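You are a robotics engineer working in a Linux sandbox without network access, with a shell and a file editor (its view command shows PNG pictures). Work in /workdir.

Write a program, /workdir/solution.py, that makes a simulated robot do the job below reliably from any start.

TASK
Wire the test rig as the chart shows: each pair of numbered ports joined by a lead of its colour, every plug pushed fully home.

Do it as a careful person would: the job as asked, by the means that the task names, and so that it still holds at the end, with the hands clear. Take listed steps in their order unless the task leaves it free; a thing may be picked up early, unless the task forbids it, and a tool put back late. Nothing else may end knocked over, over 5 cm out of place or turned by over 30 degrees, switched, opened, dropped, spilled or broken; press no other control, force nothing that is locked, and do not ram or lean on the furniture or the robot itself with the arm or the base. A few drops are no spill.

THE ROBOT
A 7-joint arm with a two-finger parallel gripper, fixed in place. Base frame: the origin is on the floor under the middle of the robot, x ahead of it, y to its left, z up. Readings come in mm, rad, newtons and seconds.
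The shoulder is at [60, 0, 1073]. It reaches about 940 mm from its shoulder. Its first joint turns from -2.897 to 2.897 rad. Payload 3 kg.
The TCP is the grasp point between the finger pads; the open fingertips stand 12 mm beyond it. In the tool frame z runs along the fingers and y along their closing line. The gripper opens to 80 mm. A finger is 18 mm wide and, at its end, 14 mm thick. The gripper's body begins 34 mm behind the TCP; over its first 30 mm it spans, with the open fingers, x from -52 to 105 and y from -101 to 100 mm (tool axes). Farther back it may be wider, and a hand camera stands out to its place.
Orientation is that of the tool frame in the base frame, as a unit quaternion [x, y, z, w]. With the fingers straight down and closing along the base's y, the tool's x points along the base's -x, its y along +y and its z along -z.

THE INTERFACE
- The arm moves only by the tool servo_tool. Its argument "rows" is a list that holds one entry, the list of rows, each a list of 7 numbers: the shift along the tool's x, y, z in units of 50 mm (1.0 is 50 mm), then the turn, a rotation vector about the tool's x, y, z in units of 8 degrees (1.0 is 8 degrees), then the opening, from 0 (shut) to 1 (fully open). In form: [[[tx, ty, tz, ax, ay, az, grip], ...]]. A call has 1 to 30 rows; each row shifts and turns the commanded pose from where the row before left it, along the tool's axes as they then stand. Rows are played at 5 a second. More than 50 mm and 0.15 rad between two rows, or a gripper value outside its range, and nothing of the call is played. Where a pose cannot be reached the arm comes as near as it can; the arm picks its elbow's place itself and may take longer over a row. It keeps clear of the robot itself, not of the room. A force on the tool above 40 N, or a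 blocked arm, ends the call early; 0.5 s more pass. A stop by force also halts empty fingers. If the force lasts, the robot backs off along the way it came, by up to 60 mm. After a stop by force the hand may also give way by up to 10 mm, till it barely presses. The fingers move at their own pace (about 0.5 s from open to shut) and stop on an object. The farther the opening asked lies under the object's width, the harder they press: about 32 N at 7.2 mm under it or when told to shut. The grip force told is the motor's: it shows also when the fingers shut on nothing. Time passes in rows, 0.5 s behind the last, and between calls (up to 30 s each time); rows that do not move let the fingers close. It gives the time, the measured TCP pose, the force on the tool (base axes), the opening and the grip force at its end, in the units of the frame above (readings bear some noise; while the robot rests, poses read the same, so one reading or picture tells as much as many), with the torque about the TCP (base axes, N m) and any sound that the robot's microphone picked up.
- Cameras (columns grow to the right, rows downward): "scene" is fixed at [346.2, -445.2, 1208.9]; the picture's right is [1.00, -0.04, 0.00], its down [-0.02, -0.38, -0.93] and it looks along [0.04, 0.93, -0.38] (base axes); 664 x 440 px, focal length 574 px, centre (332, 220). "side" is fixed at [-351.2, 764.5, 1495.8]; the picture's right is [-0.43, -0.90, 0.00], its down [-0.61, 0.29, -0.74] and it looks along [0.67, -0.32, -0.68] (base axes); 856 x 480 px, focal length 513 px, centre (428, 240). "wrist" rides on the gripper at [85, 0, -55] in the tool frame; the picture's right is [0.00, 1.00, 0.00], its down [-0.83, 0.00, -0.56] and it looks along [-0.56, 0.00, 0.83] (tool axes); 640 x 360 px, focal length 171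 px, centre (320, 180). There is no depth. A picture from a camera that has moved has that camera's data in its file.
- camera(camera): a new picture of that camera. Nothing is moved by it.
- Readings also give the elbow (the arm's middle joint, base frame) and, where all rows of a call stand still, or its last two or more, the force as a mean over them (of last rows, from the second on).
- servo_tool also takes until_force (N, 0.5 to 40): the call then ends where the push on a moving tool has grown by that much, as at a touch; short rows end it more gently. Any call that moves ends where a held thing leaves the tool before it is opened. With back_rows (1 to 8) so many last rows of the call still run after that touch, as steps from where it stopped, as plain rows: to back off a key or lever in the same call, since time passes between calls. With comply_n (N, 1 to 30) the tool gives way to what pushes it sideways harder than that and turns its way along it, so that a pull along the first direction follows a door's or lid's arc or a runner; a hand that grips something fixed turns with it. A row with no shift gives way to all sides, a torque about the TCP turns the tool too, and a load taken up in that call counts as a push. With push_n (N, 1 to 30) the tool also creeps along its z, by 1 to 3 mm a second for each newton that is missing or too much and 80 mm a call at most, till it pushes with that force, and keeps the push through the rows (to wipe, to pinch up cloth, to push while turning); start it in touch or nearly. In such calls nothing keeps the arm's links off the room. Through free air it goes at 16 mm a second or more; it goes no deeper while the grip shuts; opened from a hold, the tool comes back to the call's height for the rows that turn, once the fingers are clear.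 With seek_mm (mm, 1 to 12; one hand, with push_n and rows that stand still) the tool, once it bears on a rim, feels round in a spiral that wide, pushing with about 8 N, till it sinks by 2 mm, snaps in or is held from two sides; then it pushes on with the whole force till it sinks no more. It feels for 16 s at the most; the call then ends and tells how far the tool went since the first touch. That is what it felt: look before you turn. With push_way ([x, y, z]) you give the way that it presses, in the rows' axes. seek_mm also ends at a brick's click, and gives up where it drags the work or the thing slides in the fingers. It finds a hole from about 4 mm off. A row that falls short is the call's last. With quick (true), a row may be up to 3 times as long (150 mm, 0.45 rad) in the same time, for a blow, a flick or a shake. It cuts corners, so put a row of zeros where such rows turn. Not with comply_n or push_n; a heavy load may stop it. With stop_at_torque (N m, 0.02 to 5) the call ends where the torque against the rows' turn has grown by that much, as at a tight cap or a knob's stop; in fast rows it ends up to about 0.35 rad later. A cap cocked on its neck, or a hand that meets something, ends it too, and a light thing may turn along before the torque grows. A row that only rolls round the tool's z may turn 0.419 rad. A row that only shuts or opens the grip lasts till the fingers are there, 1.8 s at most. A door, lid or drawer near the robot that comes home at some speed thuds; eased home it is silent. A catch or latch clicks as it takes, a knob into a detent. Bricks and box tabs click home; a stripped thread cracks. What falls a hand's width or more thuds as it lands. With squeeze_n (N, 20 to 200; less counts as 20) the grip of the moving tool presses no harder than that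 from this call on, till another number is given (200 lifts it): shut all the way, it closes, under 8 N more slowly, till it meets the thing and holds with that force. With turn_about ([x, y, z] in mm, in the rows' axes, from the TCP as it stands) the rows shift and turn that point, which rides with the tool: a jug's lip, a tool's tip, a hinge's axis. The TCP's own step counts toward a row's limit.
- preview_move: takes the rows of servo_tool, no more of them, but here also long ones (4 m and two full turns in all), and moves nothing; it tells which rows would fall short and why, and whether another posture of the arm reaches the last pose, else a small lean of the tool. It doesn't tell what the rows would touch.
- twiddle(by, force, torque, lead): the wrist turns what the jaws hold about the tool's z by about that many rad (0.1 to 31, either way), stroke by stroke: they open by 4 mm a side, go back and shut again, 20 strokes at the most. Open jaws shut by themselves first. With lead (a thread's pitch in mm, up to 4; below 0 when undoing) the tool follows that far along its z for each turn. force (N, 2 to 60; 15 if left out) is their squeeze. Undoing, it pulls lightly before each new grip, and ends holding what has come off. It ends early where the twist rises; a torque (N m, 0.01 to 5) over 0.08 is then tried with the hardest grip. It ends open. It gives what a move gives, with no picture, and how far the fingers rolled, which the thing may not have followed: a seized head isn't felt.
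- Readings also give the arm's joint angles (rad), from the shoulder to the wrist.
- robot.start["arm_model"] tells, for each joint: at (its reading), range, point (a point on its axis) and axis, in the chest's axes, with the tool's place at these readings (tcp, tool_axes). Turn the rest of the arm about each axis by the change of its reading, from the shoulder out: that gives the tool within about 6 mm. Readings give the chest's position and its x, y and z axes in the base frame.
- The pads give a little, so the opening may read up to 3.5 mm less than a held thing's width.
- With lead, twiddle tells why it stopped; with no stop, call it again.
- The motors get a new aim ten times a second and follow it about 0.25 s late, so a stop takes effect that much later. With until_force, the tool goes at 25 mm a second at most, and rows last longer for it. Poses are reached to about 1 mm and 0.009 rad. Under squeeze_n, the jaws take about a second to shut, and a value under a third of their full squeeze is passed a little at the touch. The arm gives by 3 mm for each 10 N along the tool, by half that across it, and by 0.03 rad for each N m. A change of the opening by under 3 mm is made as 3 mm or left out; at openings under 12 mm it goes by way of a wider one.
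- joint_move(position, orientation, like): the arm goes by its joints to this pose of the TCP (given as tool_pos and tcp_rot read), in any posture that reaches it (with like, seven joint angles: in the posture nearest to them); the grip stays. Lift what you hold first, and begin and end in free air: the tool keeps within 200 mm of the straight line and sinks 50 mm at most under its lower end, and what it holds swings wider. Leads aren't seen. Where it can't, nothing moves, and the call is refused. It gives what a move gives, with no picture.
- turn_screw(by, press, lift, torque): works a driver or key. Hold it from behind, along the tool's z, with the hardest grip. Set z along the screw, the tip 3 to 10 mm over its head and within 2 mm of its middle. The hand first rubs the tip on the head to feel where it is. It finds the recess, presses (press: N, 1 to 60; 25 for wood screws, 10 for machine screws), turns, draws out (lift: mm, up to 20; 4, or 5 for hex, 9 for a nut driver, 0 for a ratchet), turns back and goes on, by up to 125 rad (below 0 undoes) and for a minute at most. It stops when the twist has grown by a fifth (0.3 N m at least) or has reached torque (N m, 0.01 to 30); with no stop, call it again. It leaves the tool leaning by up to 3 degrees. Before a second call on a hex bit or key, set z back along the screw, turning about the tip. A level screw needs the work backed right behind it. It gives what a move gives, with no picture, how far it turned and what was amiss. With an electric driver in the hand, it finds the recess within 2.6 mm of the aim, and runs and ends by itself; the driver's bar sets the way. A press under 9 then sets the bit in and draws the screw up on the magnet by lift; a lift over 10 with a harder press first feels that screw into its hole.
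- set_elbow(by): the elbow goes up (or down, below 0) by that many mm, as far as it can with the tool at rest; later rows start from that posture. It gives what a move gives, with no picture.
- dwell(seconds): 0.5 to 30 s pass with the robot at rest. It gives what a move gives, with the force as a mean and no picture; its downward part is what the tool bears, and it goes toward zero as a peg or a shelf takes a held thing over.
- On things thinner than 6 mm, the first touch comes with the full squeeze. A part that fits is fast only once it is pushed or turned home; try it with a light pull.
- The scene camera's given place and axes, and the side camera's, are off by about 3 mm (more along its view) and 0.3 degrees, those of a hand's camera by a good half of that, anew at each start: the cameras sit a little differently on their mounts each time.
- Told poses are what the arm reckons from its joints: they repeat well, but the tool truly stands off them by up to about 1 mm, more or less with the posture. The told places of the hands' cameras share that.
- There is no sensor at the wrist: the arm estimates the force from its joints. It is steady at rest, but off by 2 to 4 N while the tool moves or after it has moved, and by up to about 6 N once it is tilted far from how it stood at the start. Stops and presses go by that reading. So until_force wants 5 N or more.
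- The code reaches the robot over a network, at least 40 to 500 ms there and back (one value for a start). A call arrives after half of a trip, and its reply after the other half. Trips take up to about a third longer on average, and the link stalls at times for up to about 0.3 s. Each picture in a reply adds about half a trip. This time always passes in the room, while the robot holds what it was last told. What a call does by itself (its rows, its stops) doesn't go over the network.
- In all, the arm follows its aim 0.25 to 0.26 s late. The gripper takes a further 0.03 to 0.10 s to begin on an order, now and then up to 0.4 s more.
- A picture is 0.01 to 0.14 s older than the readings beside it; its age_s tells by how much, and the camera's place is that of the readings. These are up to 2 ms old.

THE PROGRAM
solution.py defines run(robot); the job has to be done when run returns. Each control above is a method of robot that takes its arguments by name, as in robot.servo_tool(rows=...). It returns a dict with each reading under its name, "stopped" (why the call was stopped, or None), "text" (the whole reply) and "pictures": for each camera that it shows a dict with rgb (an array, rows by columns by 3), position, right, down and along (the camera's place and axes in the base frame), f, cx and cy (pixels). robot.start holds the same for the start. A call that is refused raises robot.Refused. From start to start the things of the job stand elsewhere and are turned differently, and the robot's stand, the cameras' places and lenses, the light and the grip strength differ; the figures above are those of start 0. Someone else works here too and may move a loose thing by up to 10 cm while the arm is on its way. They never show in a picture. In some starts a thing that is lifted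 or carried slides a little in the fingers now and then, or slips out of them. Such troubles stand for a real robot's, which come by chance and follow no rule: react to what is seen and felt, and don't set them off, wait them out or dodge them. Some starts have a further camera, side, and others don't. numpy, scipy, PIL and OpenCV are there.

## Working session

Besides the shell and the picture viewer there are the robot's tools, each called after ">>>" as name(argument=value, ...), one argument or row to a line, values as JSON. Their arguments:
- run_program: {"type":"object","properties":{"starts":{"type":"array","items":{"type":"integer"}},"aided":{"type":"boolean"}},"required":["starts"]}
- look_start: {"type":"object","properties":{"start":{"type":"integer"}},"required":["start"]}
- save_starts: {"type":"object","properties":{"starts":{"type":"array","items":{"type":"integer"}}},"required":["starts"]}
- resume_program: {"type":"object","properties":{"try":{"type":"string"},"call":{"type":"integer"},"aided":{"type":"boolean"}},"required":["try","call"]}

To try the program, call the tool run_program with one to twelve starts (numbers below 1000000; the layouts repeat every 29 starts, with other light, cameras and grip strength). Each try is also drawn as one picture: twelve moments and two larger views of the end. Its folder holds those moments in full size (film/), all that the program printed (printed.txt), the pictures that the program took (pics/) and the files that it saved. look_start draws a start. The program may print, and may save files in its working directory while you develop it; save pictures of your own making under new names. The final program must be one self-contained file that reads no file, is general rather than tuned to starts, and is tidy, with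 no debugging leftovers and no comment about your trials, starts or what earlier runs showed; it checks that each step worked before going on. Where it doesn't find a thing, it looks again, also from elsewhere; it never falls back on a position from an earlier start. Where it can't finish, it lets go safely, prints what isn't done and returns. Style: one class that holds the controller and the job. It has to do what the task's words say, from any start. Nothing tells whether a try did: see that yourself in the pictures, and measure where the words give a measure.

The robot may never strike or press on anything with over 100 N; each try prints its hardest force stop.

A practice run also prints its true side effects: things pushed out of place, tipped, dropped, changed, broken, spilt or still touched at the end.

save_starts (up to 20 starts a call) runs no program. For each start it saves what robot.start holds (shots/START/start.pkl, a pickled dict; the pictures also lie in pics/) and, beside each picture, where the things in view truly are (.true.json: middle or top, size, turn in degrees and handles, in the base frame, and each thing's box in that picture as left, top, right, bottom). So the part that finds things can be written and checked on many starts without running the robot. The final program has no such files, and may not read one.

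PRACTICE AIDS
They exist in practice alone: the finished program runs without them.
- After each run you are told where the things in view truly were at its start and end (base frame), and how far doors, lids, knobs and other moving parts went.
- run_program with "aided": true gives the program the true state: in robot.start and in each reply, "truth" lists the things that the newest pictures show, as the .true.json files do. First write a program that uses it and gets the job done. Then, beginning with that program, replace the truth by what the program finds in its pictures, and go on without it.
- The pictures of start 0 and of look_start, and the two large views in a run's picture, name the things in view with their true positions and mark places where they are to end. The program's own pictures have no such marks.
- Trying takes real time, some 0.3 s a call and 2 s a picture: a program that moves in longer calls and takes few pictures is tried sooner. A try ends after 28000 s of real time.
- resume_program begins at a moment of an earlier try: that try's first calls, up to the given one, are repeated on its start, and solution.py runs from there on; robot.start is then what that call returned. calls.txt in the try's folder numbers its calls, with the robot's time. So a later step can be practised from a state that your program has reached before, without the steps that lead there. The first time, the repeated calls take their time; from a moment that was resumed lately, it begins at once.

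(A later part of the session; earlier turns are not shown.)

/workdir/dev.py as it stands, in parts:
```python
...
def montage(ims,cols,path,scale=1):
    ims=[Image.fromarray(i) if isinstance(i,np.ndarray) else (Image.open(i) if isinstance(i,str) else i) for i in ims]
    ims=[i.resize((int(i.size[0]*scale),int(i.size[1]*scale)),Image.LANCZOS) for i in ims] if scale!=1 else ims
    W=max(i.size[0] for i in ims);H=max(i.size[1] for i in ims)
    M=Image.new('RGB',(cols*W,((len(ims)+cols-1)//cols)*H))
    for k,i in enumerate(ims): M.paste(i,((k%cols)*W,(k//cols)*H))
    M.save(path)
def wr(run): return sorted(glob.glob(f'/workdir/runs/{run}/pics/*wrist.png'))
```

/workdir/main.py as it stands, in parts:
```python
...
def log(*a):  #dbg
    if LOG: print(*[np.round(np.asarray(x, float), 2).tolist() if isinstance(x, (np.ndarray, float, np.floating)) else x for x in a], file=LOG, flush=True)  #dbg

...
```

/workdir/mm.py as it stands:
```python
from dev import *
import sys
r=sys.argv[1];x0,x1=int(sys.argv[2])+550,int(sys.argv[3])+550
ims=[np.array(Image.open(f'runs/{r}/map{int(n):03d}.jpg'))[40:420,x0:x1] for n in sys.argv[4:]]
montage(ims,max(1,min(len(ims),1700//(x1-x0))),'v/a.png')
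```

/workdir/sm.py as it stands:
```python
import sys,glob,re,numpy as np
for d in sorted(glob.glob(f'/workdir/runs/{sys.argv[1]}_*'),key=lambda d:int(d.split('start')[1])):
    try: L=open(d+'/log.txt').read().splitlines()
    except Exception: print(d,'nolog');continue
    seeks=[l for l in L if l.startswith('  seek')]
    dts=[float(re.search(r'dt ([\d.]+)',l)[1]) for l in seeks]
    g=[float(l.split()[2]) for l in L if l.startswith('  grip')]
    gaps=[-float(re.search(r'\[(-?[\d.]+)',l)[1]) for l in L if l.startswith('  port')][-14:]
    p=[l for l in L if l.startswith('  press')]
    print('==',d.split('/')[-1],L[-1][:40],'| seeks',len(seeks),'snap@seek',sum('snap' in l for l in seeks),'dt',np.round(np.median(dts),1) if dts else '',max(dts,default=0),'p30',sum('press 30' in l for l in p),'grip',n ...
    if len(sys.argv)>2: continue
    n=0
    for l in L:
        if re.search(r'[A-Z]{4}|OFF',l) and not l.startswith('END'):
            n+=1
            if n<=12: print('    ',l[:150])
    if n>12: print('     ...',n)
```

```bash
cd /workdir; python sm.py 010 | grep -v "OFF\|elbow"; grep -E "^mate" runs/010_start12/log.txt | cut -c1-250; echo; grep -vE "^elbow|^  port|^OFF" runs/010_start9/log.txt | cut -c1-260 | sed -n 4,75p
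```

```text
== 010_start2 END 745.4 [] | seeks 14 snap@seek 3 dt 7.4 11.3 p30 3 grip 31.95 gaps -1.26 2.11
== 010_start6 END 741.7 [] | seeks 14 snap@seek 5 dt 8.2 11.2 p30 1 grip 37.9 gaps -0.3 0.89
== 010_start9 END 1014.3 [] | seeks 15 snap@seek 4 dt 5.8 10.8 p30 2 grip 37.95 gaps -0.59 0.65
     FAILED mate 12 None
     UNPLUG 12 [0.2, -0.2, -0.9] 10.6 None
       TOUCHED at 8.2
     FAILED first 2
       TOUCHED at 8.4
     FAILED first 2
       TOUCHED at 8.4
     FAILED first 2
       TOUCHED at 8.3
     FAILED first 2
     ... 18
== 010_start12 END 833.1 [] | seeks 14 snap@seek 6 dt 8.2 17.9 p30 4 grip 43.05 gaps -0.47 2.3
     SETTLE 2 3.18
     SETTLE 4 2.02
== 010_start14 END 914.9 [] | seeks 14 snap@seek 1 dt 7.5 15.0 p30 2 grip 41.9 gaps -0.06 0.9
     DRAW OUT [-360.0, -28.0]
== 010_start19 END 838.5 [] | seeks 14 snap@seek 3 dt 7.7 11.8 p30 2 grip 28.200000000000003 gaps -0.54 1.42
mate 18 [-40.0, 190.0] [(-8, 191, 1.17, 1.3, 2.9)]
mate 29 [420.0, 140.0] [(386, 145, 1.15, 1.2, 2.9), (177, 177, 1.06, 36.4, 56.4)]
mate 40 [-40.0, 190.0] [(6, 187, 1.17, 1.4, 3.7)]
mate 51 [350.0, 140.0] [(293, 144, 1.14, 1.1, 4.0)]
mate 62 [-60.0, 200.0] [(-61, 195, 1.15, 11.8, 12.1)]
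mate 74 [-90.0, 190.0] []
mate 75 [-90.0, 190.0] []
mate 76 [-90.0, 190.0] [(-141, 178, 1.15, 1.6, 4.2)]
mate 87 [-290.0, 190.0] [(-276, 202, 1.1, 0.9, 1.9)]

survey 13 30.8 edge 287.0 loose 14 [('r', -145, 204, 1.1, 1.1, 324), ('r', 170, 197, 1.09, 1.0, 316), ('r', 168, 239, 1.07, 1.0, 316), ('r', -161, 165, 1.08, 1.1, 324), ('b', -172, 49, 1.1, 2.3, 320), ('g', -64, 206, 0.99, 2.0, 320), ('b', 176, 81, 1.06, 1.0, 
options [(0.1, -64, 206, (4, 9)), (0.3, -157, 88, (3, 6)), (0.3, -64, 164, (4, 9)), (0.4, 176, 81, (7, 10))]
landing 73.95 4 [80.0, 190.0]
pick 15 39.7 green [-65.09, 206.27] h 6.0 yaw 89.88 rise -2.9 shape [1.0, 1.0] hemmed 0.0 tcp 14.5 0.0
  grip 10.6 38.4 [0.11, -0.06, 0.5] [-1.4, -0.8, 0.7] [-0.829, 0.351, 0.154, 2.74, -0.726, 0.073, -0.754]
  held 16 [0.05, -0.68, -9.32] -1.11 shape 0.93 expected [0.0, -9.0] -2.9 change 0.12 opening 10.6
  seek 5 start [-0.73, 0.13, 0.76] err [9.39, 0.08, -0.82] dt 3.6 ang [-0.01, 0.89, -0.28]  it sank and bears again, or 10.6 
  press 22 out 16.15 [-21.35, -0.25, 1.26]  snap
mate 17 [80.0, 190.0] [(52, 190, 1.06, 1.5, 2.9)]
pick 19 81.6 green [51.74, 190.79] h 6.0 yaw -102.38 rise -3.11 shape [0.99, 1.0] hemmed 0.0 tcp 14.5 0.0
  grip 10.6 38.3 [0.11, 0.55, 0.4] [0.3, -0.8, -0.4] [-0.946, 0.337, 0.03, 2.773, -0.342, 0.031, 1.988]
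  held 20 [-0.18, -0.6, -9.25] -0.51 shape 0.92 expected [0.0, -8.9] -3.11 change 0.24 opening 10.6
  seek 10 start [-0.08, 0.32, -0.45] err [12.46, 0.0, -1.03] dt 5.8 ang [-0.01, 0.49, -0.2]  it sank and bears again, or 10.6 snap
  press 22 out 15.4 [-20.52, -1.67, 0.16]  snap
survey 24 119.9 edge 287.0 loose 12 [('r', -146, 204, 1.09, 1.1, 320), ('r', -161, 165, 1.08, 1.1, 320), ('b', -157, 89, 1.09, 1.8, 320), ('b', 177, 81, 1.09, 1.0, 320), ('b', -172, 49, 1.08, 1.8, 320), ('r', 171, 197, 1.02, 1.0, 312), ('r', 272, 225, 0.97, 0.
options [(0.2, -157, 89, (3, 6)), (0.4, 177, 81, (7, 10)), (0.8, 168, 41, (7, 10)), (1.3, -157, 89, (7, 10))]
landing 68.4 3 [-340.0, 160.0]
pick 26 128.2 blue [-157.04, 90.0] h 6.0 yaw -69.34 rise 1.18 shape [1.0, 1.0] hemmed 0.0 tcp 14.5 0.03
  grip 10.6 37.8 [0.07, 0.13, -0.3] [0.1, -0.9, 1.0] [-0.243, 0.513, -0.113, 2.368, 0.22, 0.234, 1.457]
  held 27 [2.82, -0.61, -10.62] 4.47 shape 0.94 expected [0.0, -8.2] 1.18 change 3.07 opening 10.6
  seek 4 start [-0.17, -0.56, 0.1] err [10.51, -0.14, -1.32] dt 9.8 ang [-0.7, 0.75, -0.59]  it sank and bears again, or 10.6 
  press 22 out 18.91 [-24.23, -0.98, 0.51]  
  press 30 out 14.03 [-28.44, 0.28, -0.84]  snap
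mate 28 [-340.0, 160.0] [(-278, 161, 1.04, 2.6, 5.6)]
pick 30 188.1 blue [-278.49, 160.82] h 6.77 yaw 97.23 rise 0.33 shape [0.99, 1.0] hemmed 0.0 tcp 15.27 0.0
  grip 10.6 37.8 [0.04, -0.17, 0.13] [0.1, -1.1, -0.1] [-0.188, 0.51, 0.061, 2.346, -0.11, 0.293, -0.948]
  held 31 [-0.65, -0.65, -9.22] 1.23 shape 0.95 expected [0.0, -8.63] 0.33 change 0.18 opening 10.6
  seek 7 start [-0.46, -0.07, 0.1] err [8.68, 0.26, -0.48] dt 3.3 ang [-0.02, 0.51, -0.17]  it sank and bears again, or 10.6 
  press 22 out 15.77 [-22.6, -0.37, 0.66]  snap
survey 35 224.6 edge 287.0 loose 10 [('r', -146, 204, 1.08, 1.1, 324), ('r', -165, 179, 1.07, 1.1, 324), ('r', 170, 197, 1.05, 1.0, 316), ('r', 168, 239, 1.03, 1.0, 316), ('b', 168, 41, 1.1, 0.9, 320), ('r', -258, 77, 1.07, 1.3, 316), ('b', 176, 82, 1.04, 0.9,
options [(0.1, -258, 77, (0, 5)), (0.3, -258, 35, (0, 5)), (0.4, 176, 82, (7, 10)), (0.6, -258, 77, (1, 2))]
landing 74.89 0 [-420.0, 140.0]
pick 37 233.4 red [-254.77, 77.9] h 6.0 yaw -89.32 rise -0.04 shape [0.77, 0.98] hemmed 0.0 tcp 14.5 0.03
  grip 10.6 38.0 [0.38, -0.02, -0.2] [-0.3, -0.3, 0.4] [0.11, 0.63, -0.298, 2.159, 0.428, 0.382, 1.838]
  held 38 [-0.23, -0.76, -8.66] -0.1 shape 0.9 expected [0.0, -8.3] -0.04 change 0.04 opening 10.6
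  seek 1 start [-0.09, 0.02, 0.15] err [9.71, 0.05, -0.75] dt 7.0 ang [-0.01, 0.33, 0.02]  it sank and bears again, or 10.6 
  press 22 out 15.47 [-20.28, -0.9, 2.1]  snap
mate 39 [-420.0, 140.0] [(-163, 182, 1.03, 17.3, 23.3), (-146, 204, 1.0, 31.0, 51.1), (-385, 148, 0.97, 1.8, 3.9)]
pick 41 282.5 red [-385.99, 147.46] h 6.89 yaw 90.09 rise -2.38 shape [0.93, 0.97] hemmed 0.0 tcp 15.39 0.0
  grip 10.6 37.9 [-0.45, -0.43, 0.32] [1.3, -1.4, 0.4] [-0.18, 0.66, 0.18, 2.046, -0.251, 0.459, -0.588]
  held 42 [-0.26, -0.96, -9.67] -0.67 shape 0.9 expected [0.0, -8.82] -2.38 change 0.28 opening 10.6
  seek 6 start [-0.04, 0.13, -0.02] err [7.53, -0.03, -0.53] dt 3.5 ang [0.24, 0.55, 0.03]  it sank and bears again, or 10.6 
  press 22 out 16.56 [-20.36, 1.58, 0.04]  snap
survey 46 316.2 edge 287.0 loose 8 [('r', -146, 204, 1.06, 1.1, 320), ('r', 168, 239, 1.04, 1.0, 316), ('r', 170, 197, 1.04, 1.0, 316), ('r', -160, 183, 1.02, 1.1, 320), ('r', 272, 224, 0.99, 1.0, 316), ('b', 168, 40, 1.08, 1.0, 316), ('b', 177, 81, 1.03, 1.0,
options [(0.4, 177, 81, (7, 10)), (0.8, 168, 40, (7, 10)), (0.9, 170, 197, (1, 2)), (1.8, 168, 239, (1, 2))]
landing 74.68 7 [230.0, 120.0]
pick 48 326.1 blue [173.67, 81.38] h 6.0 yaw 100.56 rise 1.94 shape [0.99, 1.0] hemmed 0.0 tcp 14.59 -0.03
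  grip 10.6 37.9 [-0.25, -0.42, 0.3] [0.9, -0.2, 0.1] [-1.169, 0.496, 0.073, 2.398, -0.106, 0.223, -1.988]
  held 49 [-0.53, -0.76, -9.23] 1.29 shape 0.95 expected [0.0, -8.9] 1.94 change 0.08 opening 10.6
  seek 8 start [-0.11, -0.53, 0.19] err [8.48, 0.13, 0.41] dt 3.6 ang [0.45, 0.85, -0.02]  it sank and bears again, or 10.6 
  press 22 out 15.34 [-21.89, -0.53, -0.12]  snap
mate 50 [230.0, 120.0] [(205, 127, 1.15, 1.6, 2.9)]
pick 52 376.9 blue [204.37, 129.07] h 6.54 yaw -84.71 rise 0.81 shape [0.99, 1.0] hemmed 0.0 tcp 15.04 0.0
  grip 10.6 38.0 [0.58, -0.13, 0.26] [0.3, -0.5, 0.6] [-0.984, 0.449, -0.133, 2.492, 0.262, 0.209, 0.902]
  held 53 [-0.34, -0.57, -9.47] 1.84 shape 0.95 expected [0.0, -8.77] 0.81 change 0.17 opening 10.6
  seek 11 start [-0.15, -0.83, 0.11] err [8.02, 0.13, 0.39] dt 3.7 ang [0.09, 0.78, -0.0]  it sank and bears again, or 10.6 
  press 22 out 15.81 [-22.67, 0.39, 1.46]  snap
survey 57 410.3 edge 287.0 loose 6 [('r', -146, 204, 1.06, 1.2, 324), ('r', -160, 182, 1.05, 1.2, 324), ('r', 170, 197, 1.03, 1.0, 312), ('r', 168, 239, 0.96, 1.0, 312), ('r', 273, 267, 0.94, 1.0, 316), ('r', 273, 224, 0.99, 1.0, 316)]
options [(-0.1, 170, 197, (11, 12)), (-0.0, 170, 197, (8, 13)), (0.9, 170, 197, (1, 2)), (1.1, 168, 239, (11, 12))]
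landing 74.89 11 [350.0, 140.0]
pick 59 419.3 red [167.95, 196.97] h 6.0 yaw 86.94 rise -1.98 shape [0.98, 0.93] hemmed 0.0 tcp 14.5 0.0
  grip 10.6 37.9 [-0.16, -0.45, -0.3] [0.2, -0.9, -0.2] [-0.895, 0.365, -0.126, 2.704, 0.536, 0.087, -2.272]
  held 60 [-0.33, -0.8, -8.76] 0.65 shape 0.89 expected [0.0, -8.2] -1.98 change 0.31 opening 10.6
  seek 12 start [0.11, -0.36, 0.6] err [12.31, -0.11, -0.57] dt 4.4 ang [-0.01, 0.37, -0.12]  it sank and bears again, or 10.6 snap
  press 22 out 16.02 [-22.01, 1.42, 1.66]  snap
mate 61 [350.0, 140.0] [(196, 234, 1.08, 2.9, 8.9), (324, 170, 0.97, 0.9, 3.2)]
mate 62 [350.0, 140.0] [(196, 234, 1.08, 2.9, 8.9), (322, 171, 0.97, 0.9, 3.3)]
mate 63 [350.0, 140.0] [(196, 234, 1.08, 2.9, 8.9), (322, 171, 0.97, 1.1, 3.5)]
FAILED mate 12 None
survey 67 476.6 edge 287.0 loose 5 [('r', -146, 205, 1.07, 1.1, 320), ('r', 268, 270, 1.03, 0.8, 316), ('r', -161, 183, 1.02, 1.1, 320), ('r', 197, 233, 0.98, 0.8, 316), ('r', 322, 170, 0.93, -1.0, 0)]
landing 73.54 12 [410.0, 120.0]
  grip 10.6 37.8 [0.35, 0.1, 0.9] [0.3, 1.0, -0.7] [-0.808, 0.541, -0.159, 2.201, 0.201, 0.415, -0.347]
```

```bash
cd /workdir; grep -vE "^elbow|^  port|^OFF" runs/010_start9/log.txt | cut -c1-240 | sed -n 76,150p | grep -v "^landing\|^  held\|^  press"; ls runs/010_start9 | grep map | tr '\n' ' '; python mm.py 010_start9 -330 480 57 63 
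```

```text
UNPLUG 12 [0.2, -0.2, -0.9] 10.6 None
  seek 13 start [0.24, 0.16, 0.78] err [13.48, -0.14, 0.16] dt 4.9 ang [-0.16, 0.16, 0.07]  it sank and bears again, or 10.6 snap
mate 69 [410.0, 120.0] [(196, 234, 1.02, 12.9, 32.9), (268, 270, 1.01, 19.3, 39.3), (388, 140, 1.05, 0.8, 2.3)]
pick 71 539.8 red [387.81, 140.81] h 6.0 yaw -79.86 rise -0.55 shape [0.93, 0.96] hemmed 0.0 tcp 14.5 0.0
  grip 11.2 38.1 [0.09, 0.9, -0.1] [0.7, -0.6, 1.5] [-1.285, 0.588, -0.178, 2.197, 0.276, 0.375, 0.508]
  seek 12 start [-0.25, -0.14, -0.41] err [9.06, -0.15, -1.19] dt 9.5 ang [0.96, 1.25, -0.77]  it sank and bears again, or 11.2 
survey 76 580.4 edge 287.0 loose 4 [('r', -146, 204, 1.06, 1.1, 320), ('r', 196, 234, 1.07, 0.9, 320), ('r', -160, 182, 1.03, 1.1, 320), ('r', 269, 270, 1.0, 0.9, 320)]
options [(0.0, 196, 234, (8, 13)), (0.9, 196, 234, (1, 2)), (1.2, 269, 270, (8, 13)), (2.2, 269, 270, (1, 2))]
pick 78 590.9 red [194.22, 233.33] h 6.0 yaw 134.84 rise -1.36 shape [0.92, 0.94] hemmed 0.0 tcp 14.5 0.0
  grip 10.6 37.9 [-0.38, -0.36, -0.2] [0.4, 0.1, -0.3] [-1.119, 0.333, -0.038, 2.782, 0.375, 0.033, -3.098]
  seek 9 start [0.11, -0.0, -0.08] err [8.36, -0.14, -0.79] dt 6.9 ang [-0.01, 0.33, -0.19]  it sank and bears again, or 10.6 
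mate 80 [250.0, 140.0] [(226, 169, 1.08, 0.8, 2.7)]
pick 82 635.1 red [225.98, 170.79] h 6.0 yaw -91.03 rise -1.42 shape [0.98, 0.98] hemmed 0.0 tcp 14.5 0.0
  grip 11.2 37.5 [-0.5, 0.2, 0.1] [1.1, -0.5, 0.6] [-1.117, 0.41, -0.086, 2.583, 0.229, 0.155, 0.96]
  seek 14 start [0.14, 0.23, 0.53] err [7.77, 0.02, -1.72] dt 9.0 ang [1.33, 1.11, -0.92]  it sank and bears again, or 11.0 
survey 87 677.2 edge 287.0 loose 2 [('r', -146, 204, 1.07, 1.2, 320), ('r', -160, 182, 1.04, 1.2, 320)]
options [(4.2, -146, 204, (1, 2)), (5.0, -160, 182, (1, 2))]
pick 89 686.3 red [-145.45, 205.25] h 6.0 yaw -69.13 rise -2.21 shape [0.97, 0.97] hemmed 0.18 tcp 14.5 0.0
  TOUCHED at 8.2
FAILED first 2
survey 93 702.7 edge 287.0 loose 2 [('r', -146, 204, 1.07, 1.2, 320), ('r', -160, 182, 1.04, 1.2, 320)]
options [(4.6, -160, 182, (1, 2)), (7.1, -146, 204, (1, 2))]
pick 95 711.1 red [-159.56, 182.97] h 6.0 yaw -74.87 rise -0.67 shape [0.95, 0.93] hemmed 0.15 tcp 14.5 0.0
  TOUCHED at 8.4
FAILED first 2
survey 99 728.6 edge 287.0 loose 2 [('r', -146, 204, 1.06, 1.2, 320), ('r', -160, 182, 1.05, 1.2, 320)]
options [(7.2, -146, 204, (1, 2)), (7.7, -160, 182, (1, 2))]
pick 101 737.4 red [-145.6, 205.33] h 6.0 yaw -69.26 rise -2.16 shape [0.99, 0.97] hemmed 0.18 tcp 14.5 0.0
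  TOUCHED at 8.4
FAILED first 2
survey 105 755.3 edge 287.0 loose 2 [('r', -146, 204, 1.07, 1.1, 320), ('r', -160, 182, 1.06, 1.1, 320)]
options [(7.5, -160, 182, (1, 2)), (10.1, -146, 204, (1, 2))]
pick 107 764.0 red [-159.49, 183.12] h 6.0 yaw -75.79 rise -0.74 shape [0.99, 0.93] hemmed 0.14 tcp 14.5 0.0
  TOUCHED at 8.3
FAILED first 2
survey 111 781.7 edge 287.0 loose 2 [('r', -146, 204, 1.06, 1.2, 324), ('r', -160, 182, 1.06, 1.2, 324)]
options [(10.2, -146, 204, (1, 2)), (10.8, -160, 182, (1, 2))]
pick 113 790.2 red [-145.94, 205.35] h 6.0 yaw -69.36 rise -2.11 shape [0.96, 0.95] hemmed 0.19 tcp 14.5 0.0
  TOUCHED at 8.3
FAILED first 2
survey 117 808.3 edge 287.0 loose 2 [('r', -146, 204, 1.06, 1.1, 324), ('r', -160, 182, 1.05, 1.1, 324)]
options [(10.6, -160, 182, (1, 2))]
pick 119 817.1 red [-159.33, 182.51] h 6.0 yaw -76.17 rise -0.15 shape [0.88, 0.93] hemmed 0.15 tcp 14.5 0.0
  TOUCHED at 8.3
FAILED first 2
survey 123 835.0 edge 287.0 loose 2 [('r', -146, 204, 1.06, 1.1, 324), ('r', -160, 182, 1.06, 1.1, 324)]
options []
DRAW OUT [-248.0, 206.0]
  grip 2.4 38.4 [0.03, -0.4, 0.5] [1.0, -0.5, 0.1] [-0.597, 0.494, 0.368, 2.475, -0.707, 0.269, -0.625]
survey 127 888.7 edge 287.0 loose 5 [('r', -2, 155, 0.94, -1.0, 0), ('r', -192, 150, 0.92, -1.0, 0), ('r', 194, 132, 0.84, -1.0, 0), ('r', 413, 97, 0.76, -1.0, 0), ('r', 100, 101, 0.63, -1.0, 0)]
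options [(2.6, -192, 150, (1, 2)), (4.0, -2, 155, (1, 2)), (6.0, 413, 97, (1, 2)), (7.1, 194, 132, (1, 2))]
pick 129 903.1 red [-195.63, 148.86] h 6.0 yaw 253.06 rise -1.67 shape [0.96, 0.99] hemmed 0.0 tcp 14.5 0.0
  grip 11.2 38.3 [-0.35, 0.19, 0.6] [0.3, -1.5, 0.1] [-0.981, 0.574, 0.571, 2.4, -0.894, 0.382, -3.173]
  seek 2 start [-0.43, -0.59, 0.14] err [8.97, 0.66, -1.0] dt 10.8 ang [0.86, 1.05, -0.28]  it sank and bears again, or 11.2 
mate 131 [-390.0, 140.0] []
mate 132 [-390.0, 140.0] [(-376, 128, 0.98, 1.4, 2.6)]
map013.jpg map017.jpg map024.jpg map028.jpg map035.jpg map039.jpg map046.jpg map050.jpg map057.jpg map061.jpg map062.jpg map063.jpg map067.jpg map069.jpg map076.jpg map080.jpg map087.jpg map093.jpg map099.jpg map105.jpg map111.jpg map117.jpg map123.jpg map127.jpg map131.jpg map132.jpg 
```

View /workdir/v/a.png

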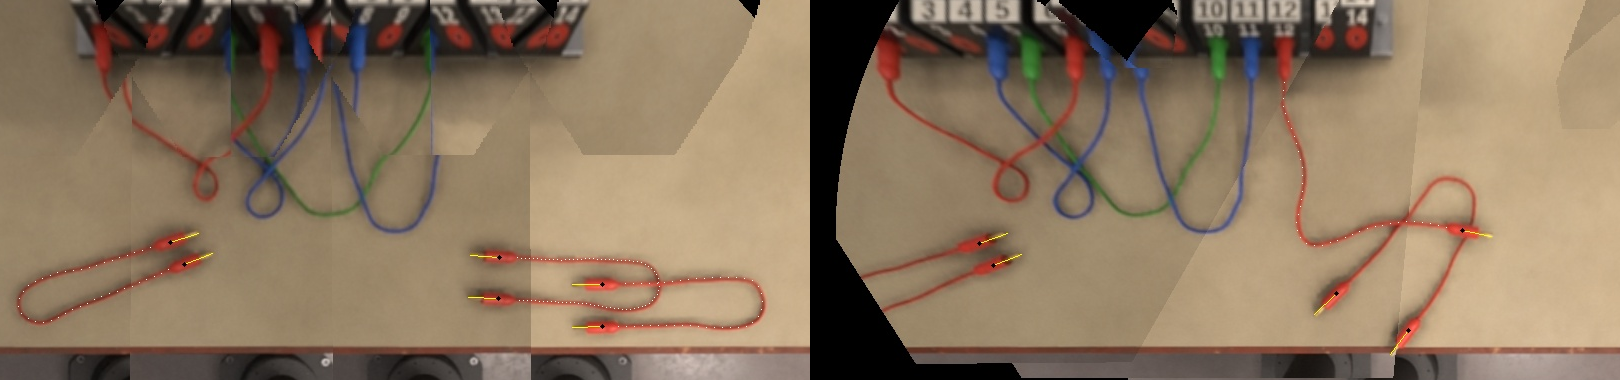

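```bash
cd /workdir; python - <<'E'
from dev import *
import glob
fs=['runs/010_start9/map127.jpg']
L=open('runs/010_start14/log.txt').read().splitlines()
for i,l in enumerate(L):
    if 'DRAW' in l:
        for k in L[i-2:i+8]: print(k[:260])
print(sorted(glob.glob('runs/010_start14/map*')))
E
```

```text
survey 100 750.0 edge 288.0 loose 2 [('r', -314, -22, 1.11, 6.6, 316), ('r', -308, -64, 1.09, 6.6, 316)]
options []
DRAW OUT [-360.0, -28.0]
  grip 2.0 42.2 [0.59, -0.04, 1.66] [-2.8, -1.3, 6.0] [0.506, 1.1, 0.171, 1.187, -0.199, 0.873, -0.855]
survey 104 802.3 edge 287.0 loose 2 [('r', -335, 185, 1.1, 0.9, 320), ('r', -459, 83, 1.12, 0.9, 320)]
options [(0.7, -459, 83, (8, 13)), (0.8, -335, 185, (8, 13))]
landing 74.89 13 [420.0, 140.0]
pick 106 813.6 red [-459.33, 83.27] h 6.0 yaw 161.36 rise -0.04 shape [0.97, 0.97] hemmed 0.0 tcp 14.5 0.0
  grip 10.9 42.1 [-0.39, -0.53, -0.34] [-0.8, 0.3, 2.2] [0.517, 1.084, 0.422, 1.299, -0.496, 0.867, -1.763]
OFF 834.7 [-0.5, -0.48, -3.84] [-0.649, 0.105, 0.03, 1.834, 0.0, 1.206, -0.614] [-1.0, -0.6, 1.0]
['runs/010_start14/map016.jpg', 'runs/010_start14/map020.jpg', 'runs/010_start14/map030.jpg', 'runs/010_start14/map034.jpg', 'runs/010_start14/map044.jpg', 'runs/010_start14/map048.jpg', 'runs/010_start14/map058.jpg', 'runs/010_start14/map062.jpg', 'runs/010_start14/map072.jpg', 'runs/010_start14/map076.jpg', 'runs/010_start14/map086.jpg', 'runs/010_start14/map090.jpg', 'runs/010_start14/map100.jpg', 'runs/010_start14/map104.jpg', 'runs/010_start14/map108.jpg']
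```

```bash
cd /workdir; python - <<'E'
from dev import *
ims=[np.array(Image.open(f))[0:420] for f in ['runs/010_start9/map127.jpg','runs/010_start14/map100.jpg','runs/010_start14/map104.jpg']]
montage(ims,1,'v/a.png')
E
awk '$1>748 && $1<800' runs/010_start14/joints.txt | cut -c1-150
```

```text
750.0 [539.0, -231.0, 870.0] [-0.05, 0.34, -0.4, 2.21, 0.21, 0.73, -0.06] 0.0 [-2.3, 0.1, 0.8] None []
758.1 [670.0, 437.0, 814.0] [0.49, 0.97, 0.18, 1.25, -0.19, 0.94, -0.86] 22.1 [-1.5, -0.7, 1.1] None []
760.4 [669.0, 439.0, 772.0] [0.5, 1.05, 0.18, 1.22, -0.2, 0.89, -0.86] 22.1 [-0.8, -1.4, 0.7] None []
762.3 [670.0, 439.0, 752.0] [0.51, 1.1, 0.17, 1.19, -0.2, 0.87, -0.86] 22.1 [-1.3, -0.9, 5.5] None []
763.5 [670.0, 439.0, 752.0] [0.51, 1.1, 0.17, 1.19, -0.2, 0.87, -0.86] 2.0 [-2.8, -1.3, 6.0] None []
780.2 [512.0, 377.0, 1113.0] [0.41, 0.1, 0.3, 1.84, -0.03, 1.21, -0.85] 2.0 [-2.4, 0.1, -0.2] None []
783.4 [533.0, 478.0, 1114.0] [0.62, 0.38, 0.21, 1.45, -0.08, 1.32, 0.83] 2.0 [-2.1, 0.0, 1.7] None []
785.6 [492.0, 557.0, 990.0] [0.73, 0.57, 0.22, 1.49, -0.13, 1.1, 0.98] 2.0 [-0.8, 1.0, 2.4] None []
790.0 [491.0, 397.0, 778.0] [0.59, 0.61, 0.14, 2.05, -0.18, 0.49, 0.87] 2.0 [-1.3, 1.1, 1.8] None []
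791.2 [492.0, 397.0, 778.0] [0.59, 0.61, 0.14, 2.05, -0.18, 0.49, 0.87] 21.8 [-1.4, 0.9, 1.6] None []
792.5 [492.0, 397.0, 778.0] [0.59, 0.61, 0.14, 2.05, -0.18, 0.49, 0.87] 30.0 [-1.5, 1.0, 1.6] None []
793.7 [491.0, 397.0, 812.0] [0.58, 0.53, 0.16, 2.07, -0.16, 0.55, 0.85] 30.0 [-1.0, -0.3, 0.8] None []
795.1 [472.0, 378.0, 906.0] [0.41, 0.38, 0.3, 1.99, 0.1, 1.02, 0.64] 0.0 [-1.7, 0.4, 0.4] None []
797.3 [472.0, 177.0, 907.0] [0.19, 0.11, 0.18, 2.36, 0.11, 0.96, 0.29] 0.0 [-3.1, -0.5, 1.3] None []
799.7 [471.0, -22.0, 907.0] [-0.02, 0.03, -0.03, 2.47, -0.01, 0.95, -0.04] 0.0 [-3.0, 0.6, 1.5] None []
```

View /workdir/v/a.png

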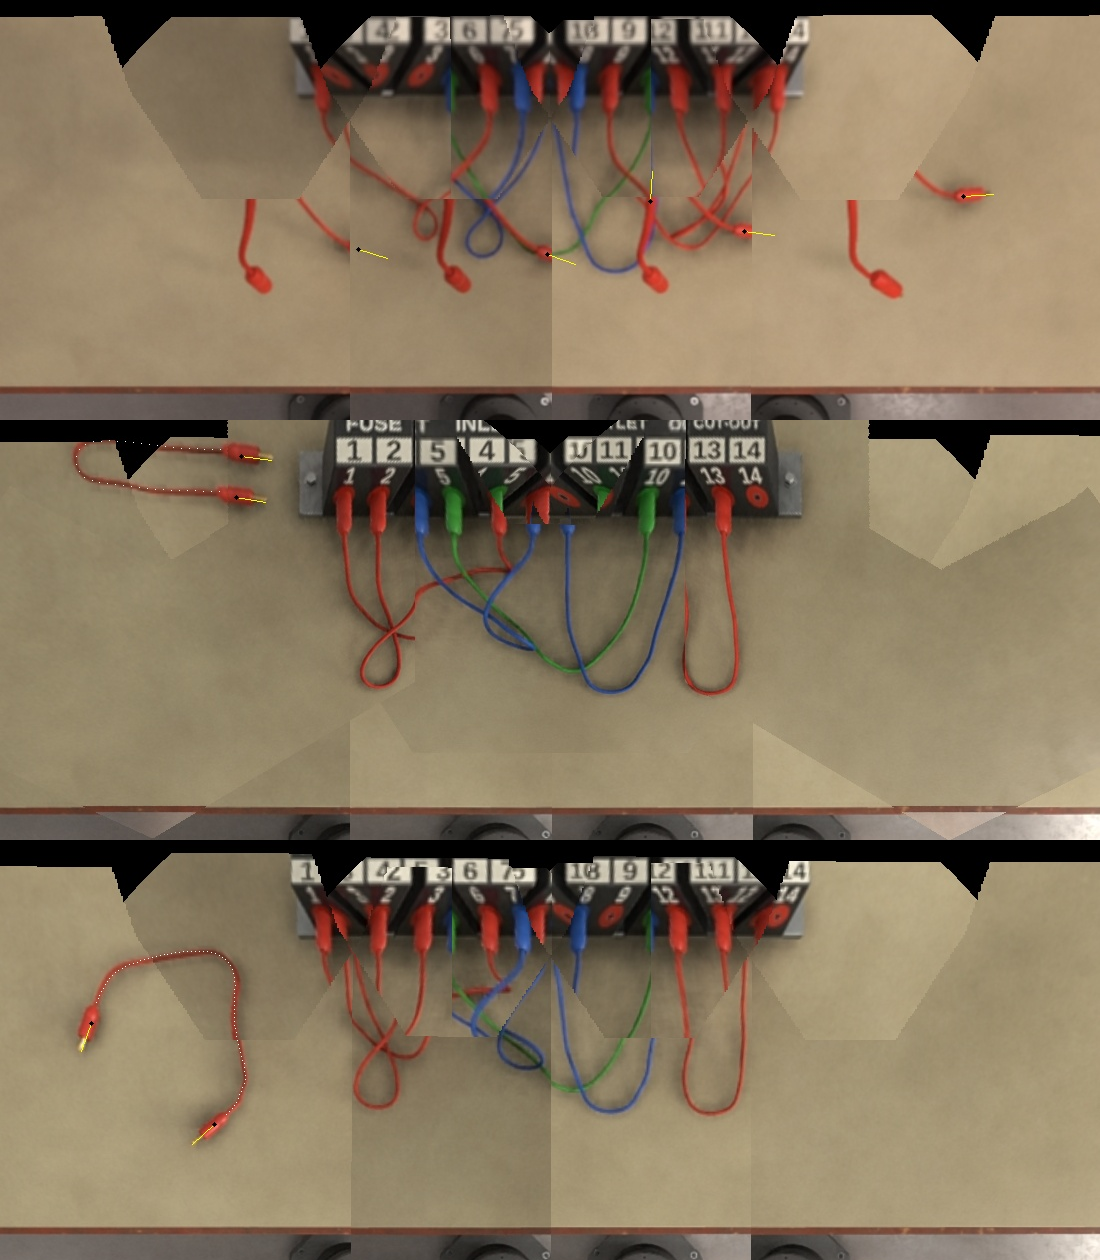

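```bash
cd /workdir; awk '$1>834 && $1<905' runs/010_start9/joints.txt | cut -c1-150; python - <<'E'
from dev import *
fs=wr('010_start9')
ims=[np.array(Image.open(fs[i-1]))[:,80:560] for i in (124,126,127,128,129,130)]
montage(ims,3,'v/a.png')
E
```

```text
835.0 [142.0, -457.0, 910.0] [-1.44, 0.13, 0.09, 2.32, -0.21, 0.96, -0.41] 0.0 [0.2, -1.1, 2.0] None []
842.9 [504.0, -44.0, 816.0] [-0.78, 0.31, 0.6, 2.55, -0.48, 0.37, -0.8] 22.0 [-0.2, -0.6, 0.3] None []
844.3 [504.0, -44.0, 775.0] [-0.66, 0.43, 0.44, 2.51, -0.65, 0.3, -0.68] 22.0 [0.6, 0.5, 0.4] None []
845.9 [505.0, -45.0, 753.0] [-0.6, 0.49, 0.37, 2.47, -0.71, 0.27, -0.63] 22.0 [1.0, -0.4, 0.3] None []
847.0 [505.0, -45.0, 753.0] [-0.6, 0.49, 0.37, 2.48, -0.71, 0.27, -0.62] 2.4 [1.0, -0.5, 0.1] None []
862.2 [525.0, -66.0, 1116.0] [-0.91, -0.35, 0.7, 2.23, 0.24, 1.19, -1.38] 2.4 [0.1, -0.7, -0.7] None []
868.0 [141.0, -542.0, 1117.0] [-1.59, -0.03, 0.17, 1.98, 0.0, 1.19, -0.64] 2.4 [-0.6, 0.0, 0.8] None []
870.0 [57.0, -571.0, 991.0] [-1.64, 0.16, 0.06, 2.08, -0.01, 0.9, -0.78] 2.4 [0.0, -0.7, 1.1] None []
874.2 [170.0, -458.0, 780.0] [-1.5, 0.4, 0.13, 2.46, -0.18, 0.29, -0.41] 2.4 [-0.2, -0.4, 0.5] None []
875.2 [170.0, -458.0, 780.0] [-1.5, 0.4, 0.14, 2.46, -0.18, 0.29, -0.42] 22.4 [-0.2, -0.3, 0.5] None []
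876.0 [170.0, -458.0, 780.0] [-1.5, 0.4, 0.14, 2.46, -0.18, 0.29, -0.41] 30.4 [-0.2, -0.3, 0.4] None []
877.0 [170.0, -458.0, 816.0] [-1.53, 0.3, 0.17, 2.49, -0.14, 0.37, -0.45] 30.4 [0.6, -1.4, -0.3] None []
878.2 [142.0, -456.0, 909.0] [-1.46, 0.13, 0.12, 2.32, -0.22, 0.96, -0.4] 2.0 [-0.2, -1.5, 2.0] None []
880.7 [283.0, -317.0, 909.0] [-1.23, -0.04, 0.29, 2.55, -0.05, 0.93, -0.12] 2.0 [-0.7, -0.8, 1.9] None []
882.7 [424.0, -175.0, 908.0] [-0.97, -0.0, 0.49, 2.5, 0.12, 0.93, 0.22] 2.0 [0.1, -1.3, 0.6] None []
885.2 [425.0, -175.0, 908.0] [-0.97, -0.0, 0.49, 2.5, 0.12, 0.93, 0.22] 2.0 [0.5, -0.9, 1.0] None []
887.1 [566.0, -33.0, 909.0] [-0.7, 0.28, 0.6, 2.19, 0.04, 0.96, 0.65] 2.0 [-0.6, -1.5, 1.3] None []
888.7 [566.0, -33.0, 909.0] [-0.24, 0.24, 0.13, 2.18, 0.18, 0.97, 0.55] 2.0 [-0.8, -0.3, 1.1] None []
900.0 [521.0, -170.0, 829.0] [-0.9, 0.33, 0.49, 2.44, -0.37, 0.39, -3.1] 30.0 [0.5, -0.2, -0.3] None []
901.6 [513.0, -193.0, 815.0] [-1.14, 0.44, 0.66, 2.38, -0.6, 0.48, -3.62] 30.0 [0.5, -0.8, 1.0] None []
903.1 [484.0, -132.0, 815.0] [-1.22, 0.38, 0.8, 2.53, -0.7, 0.43, -3.43] 30.0 [1.2, -0.6, 0.2] None []
```

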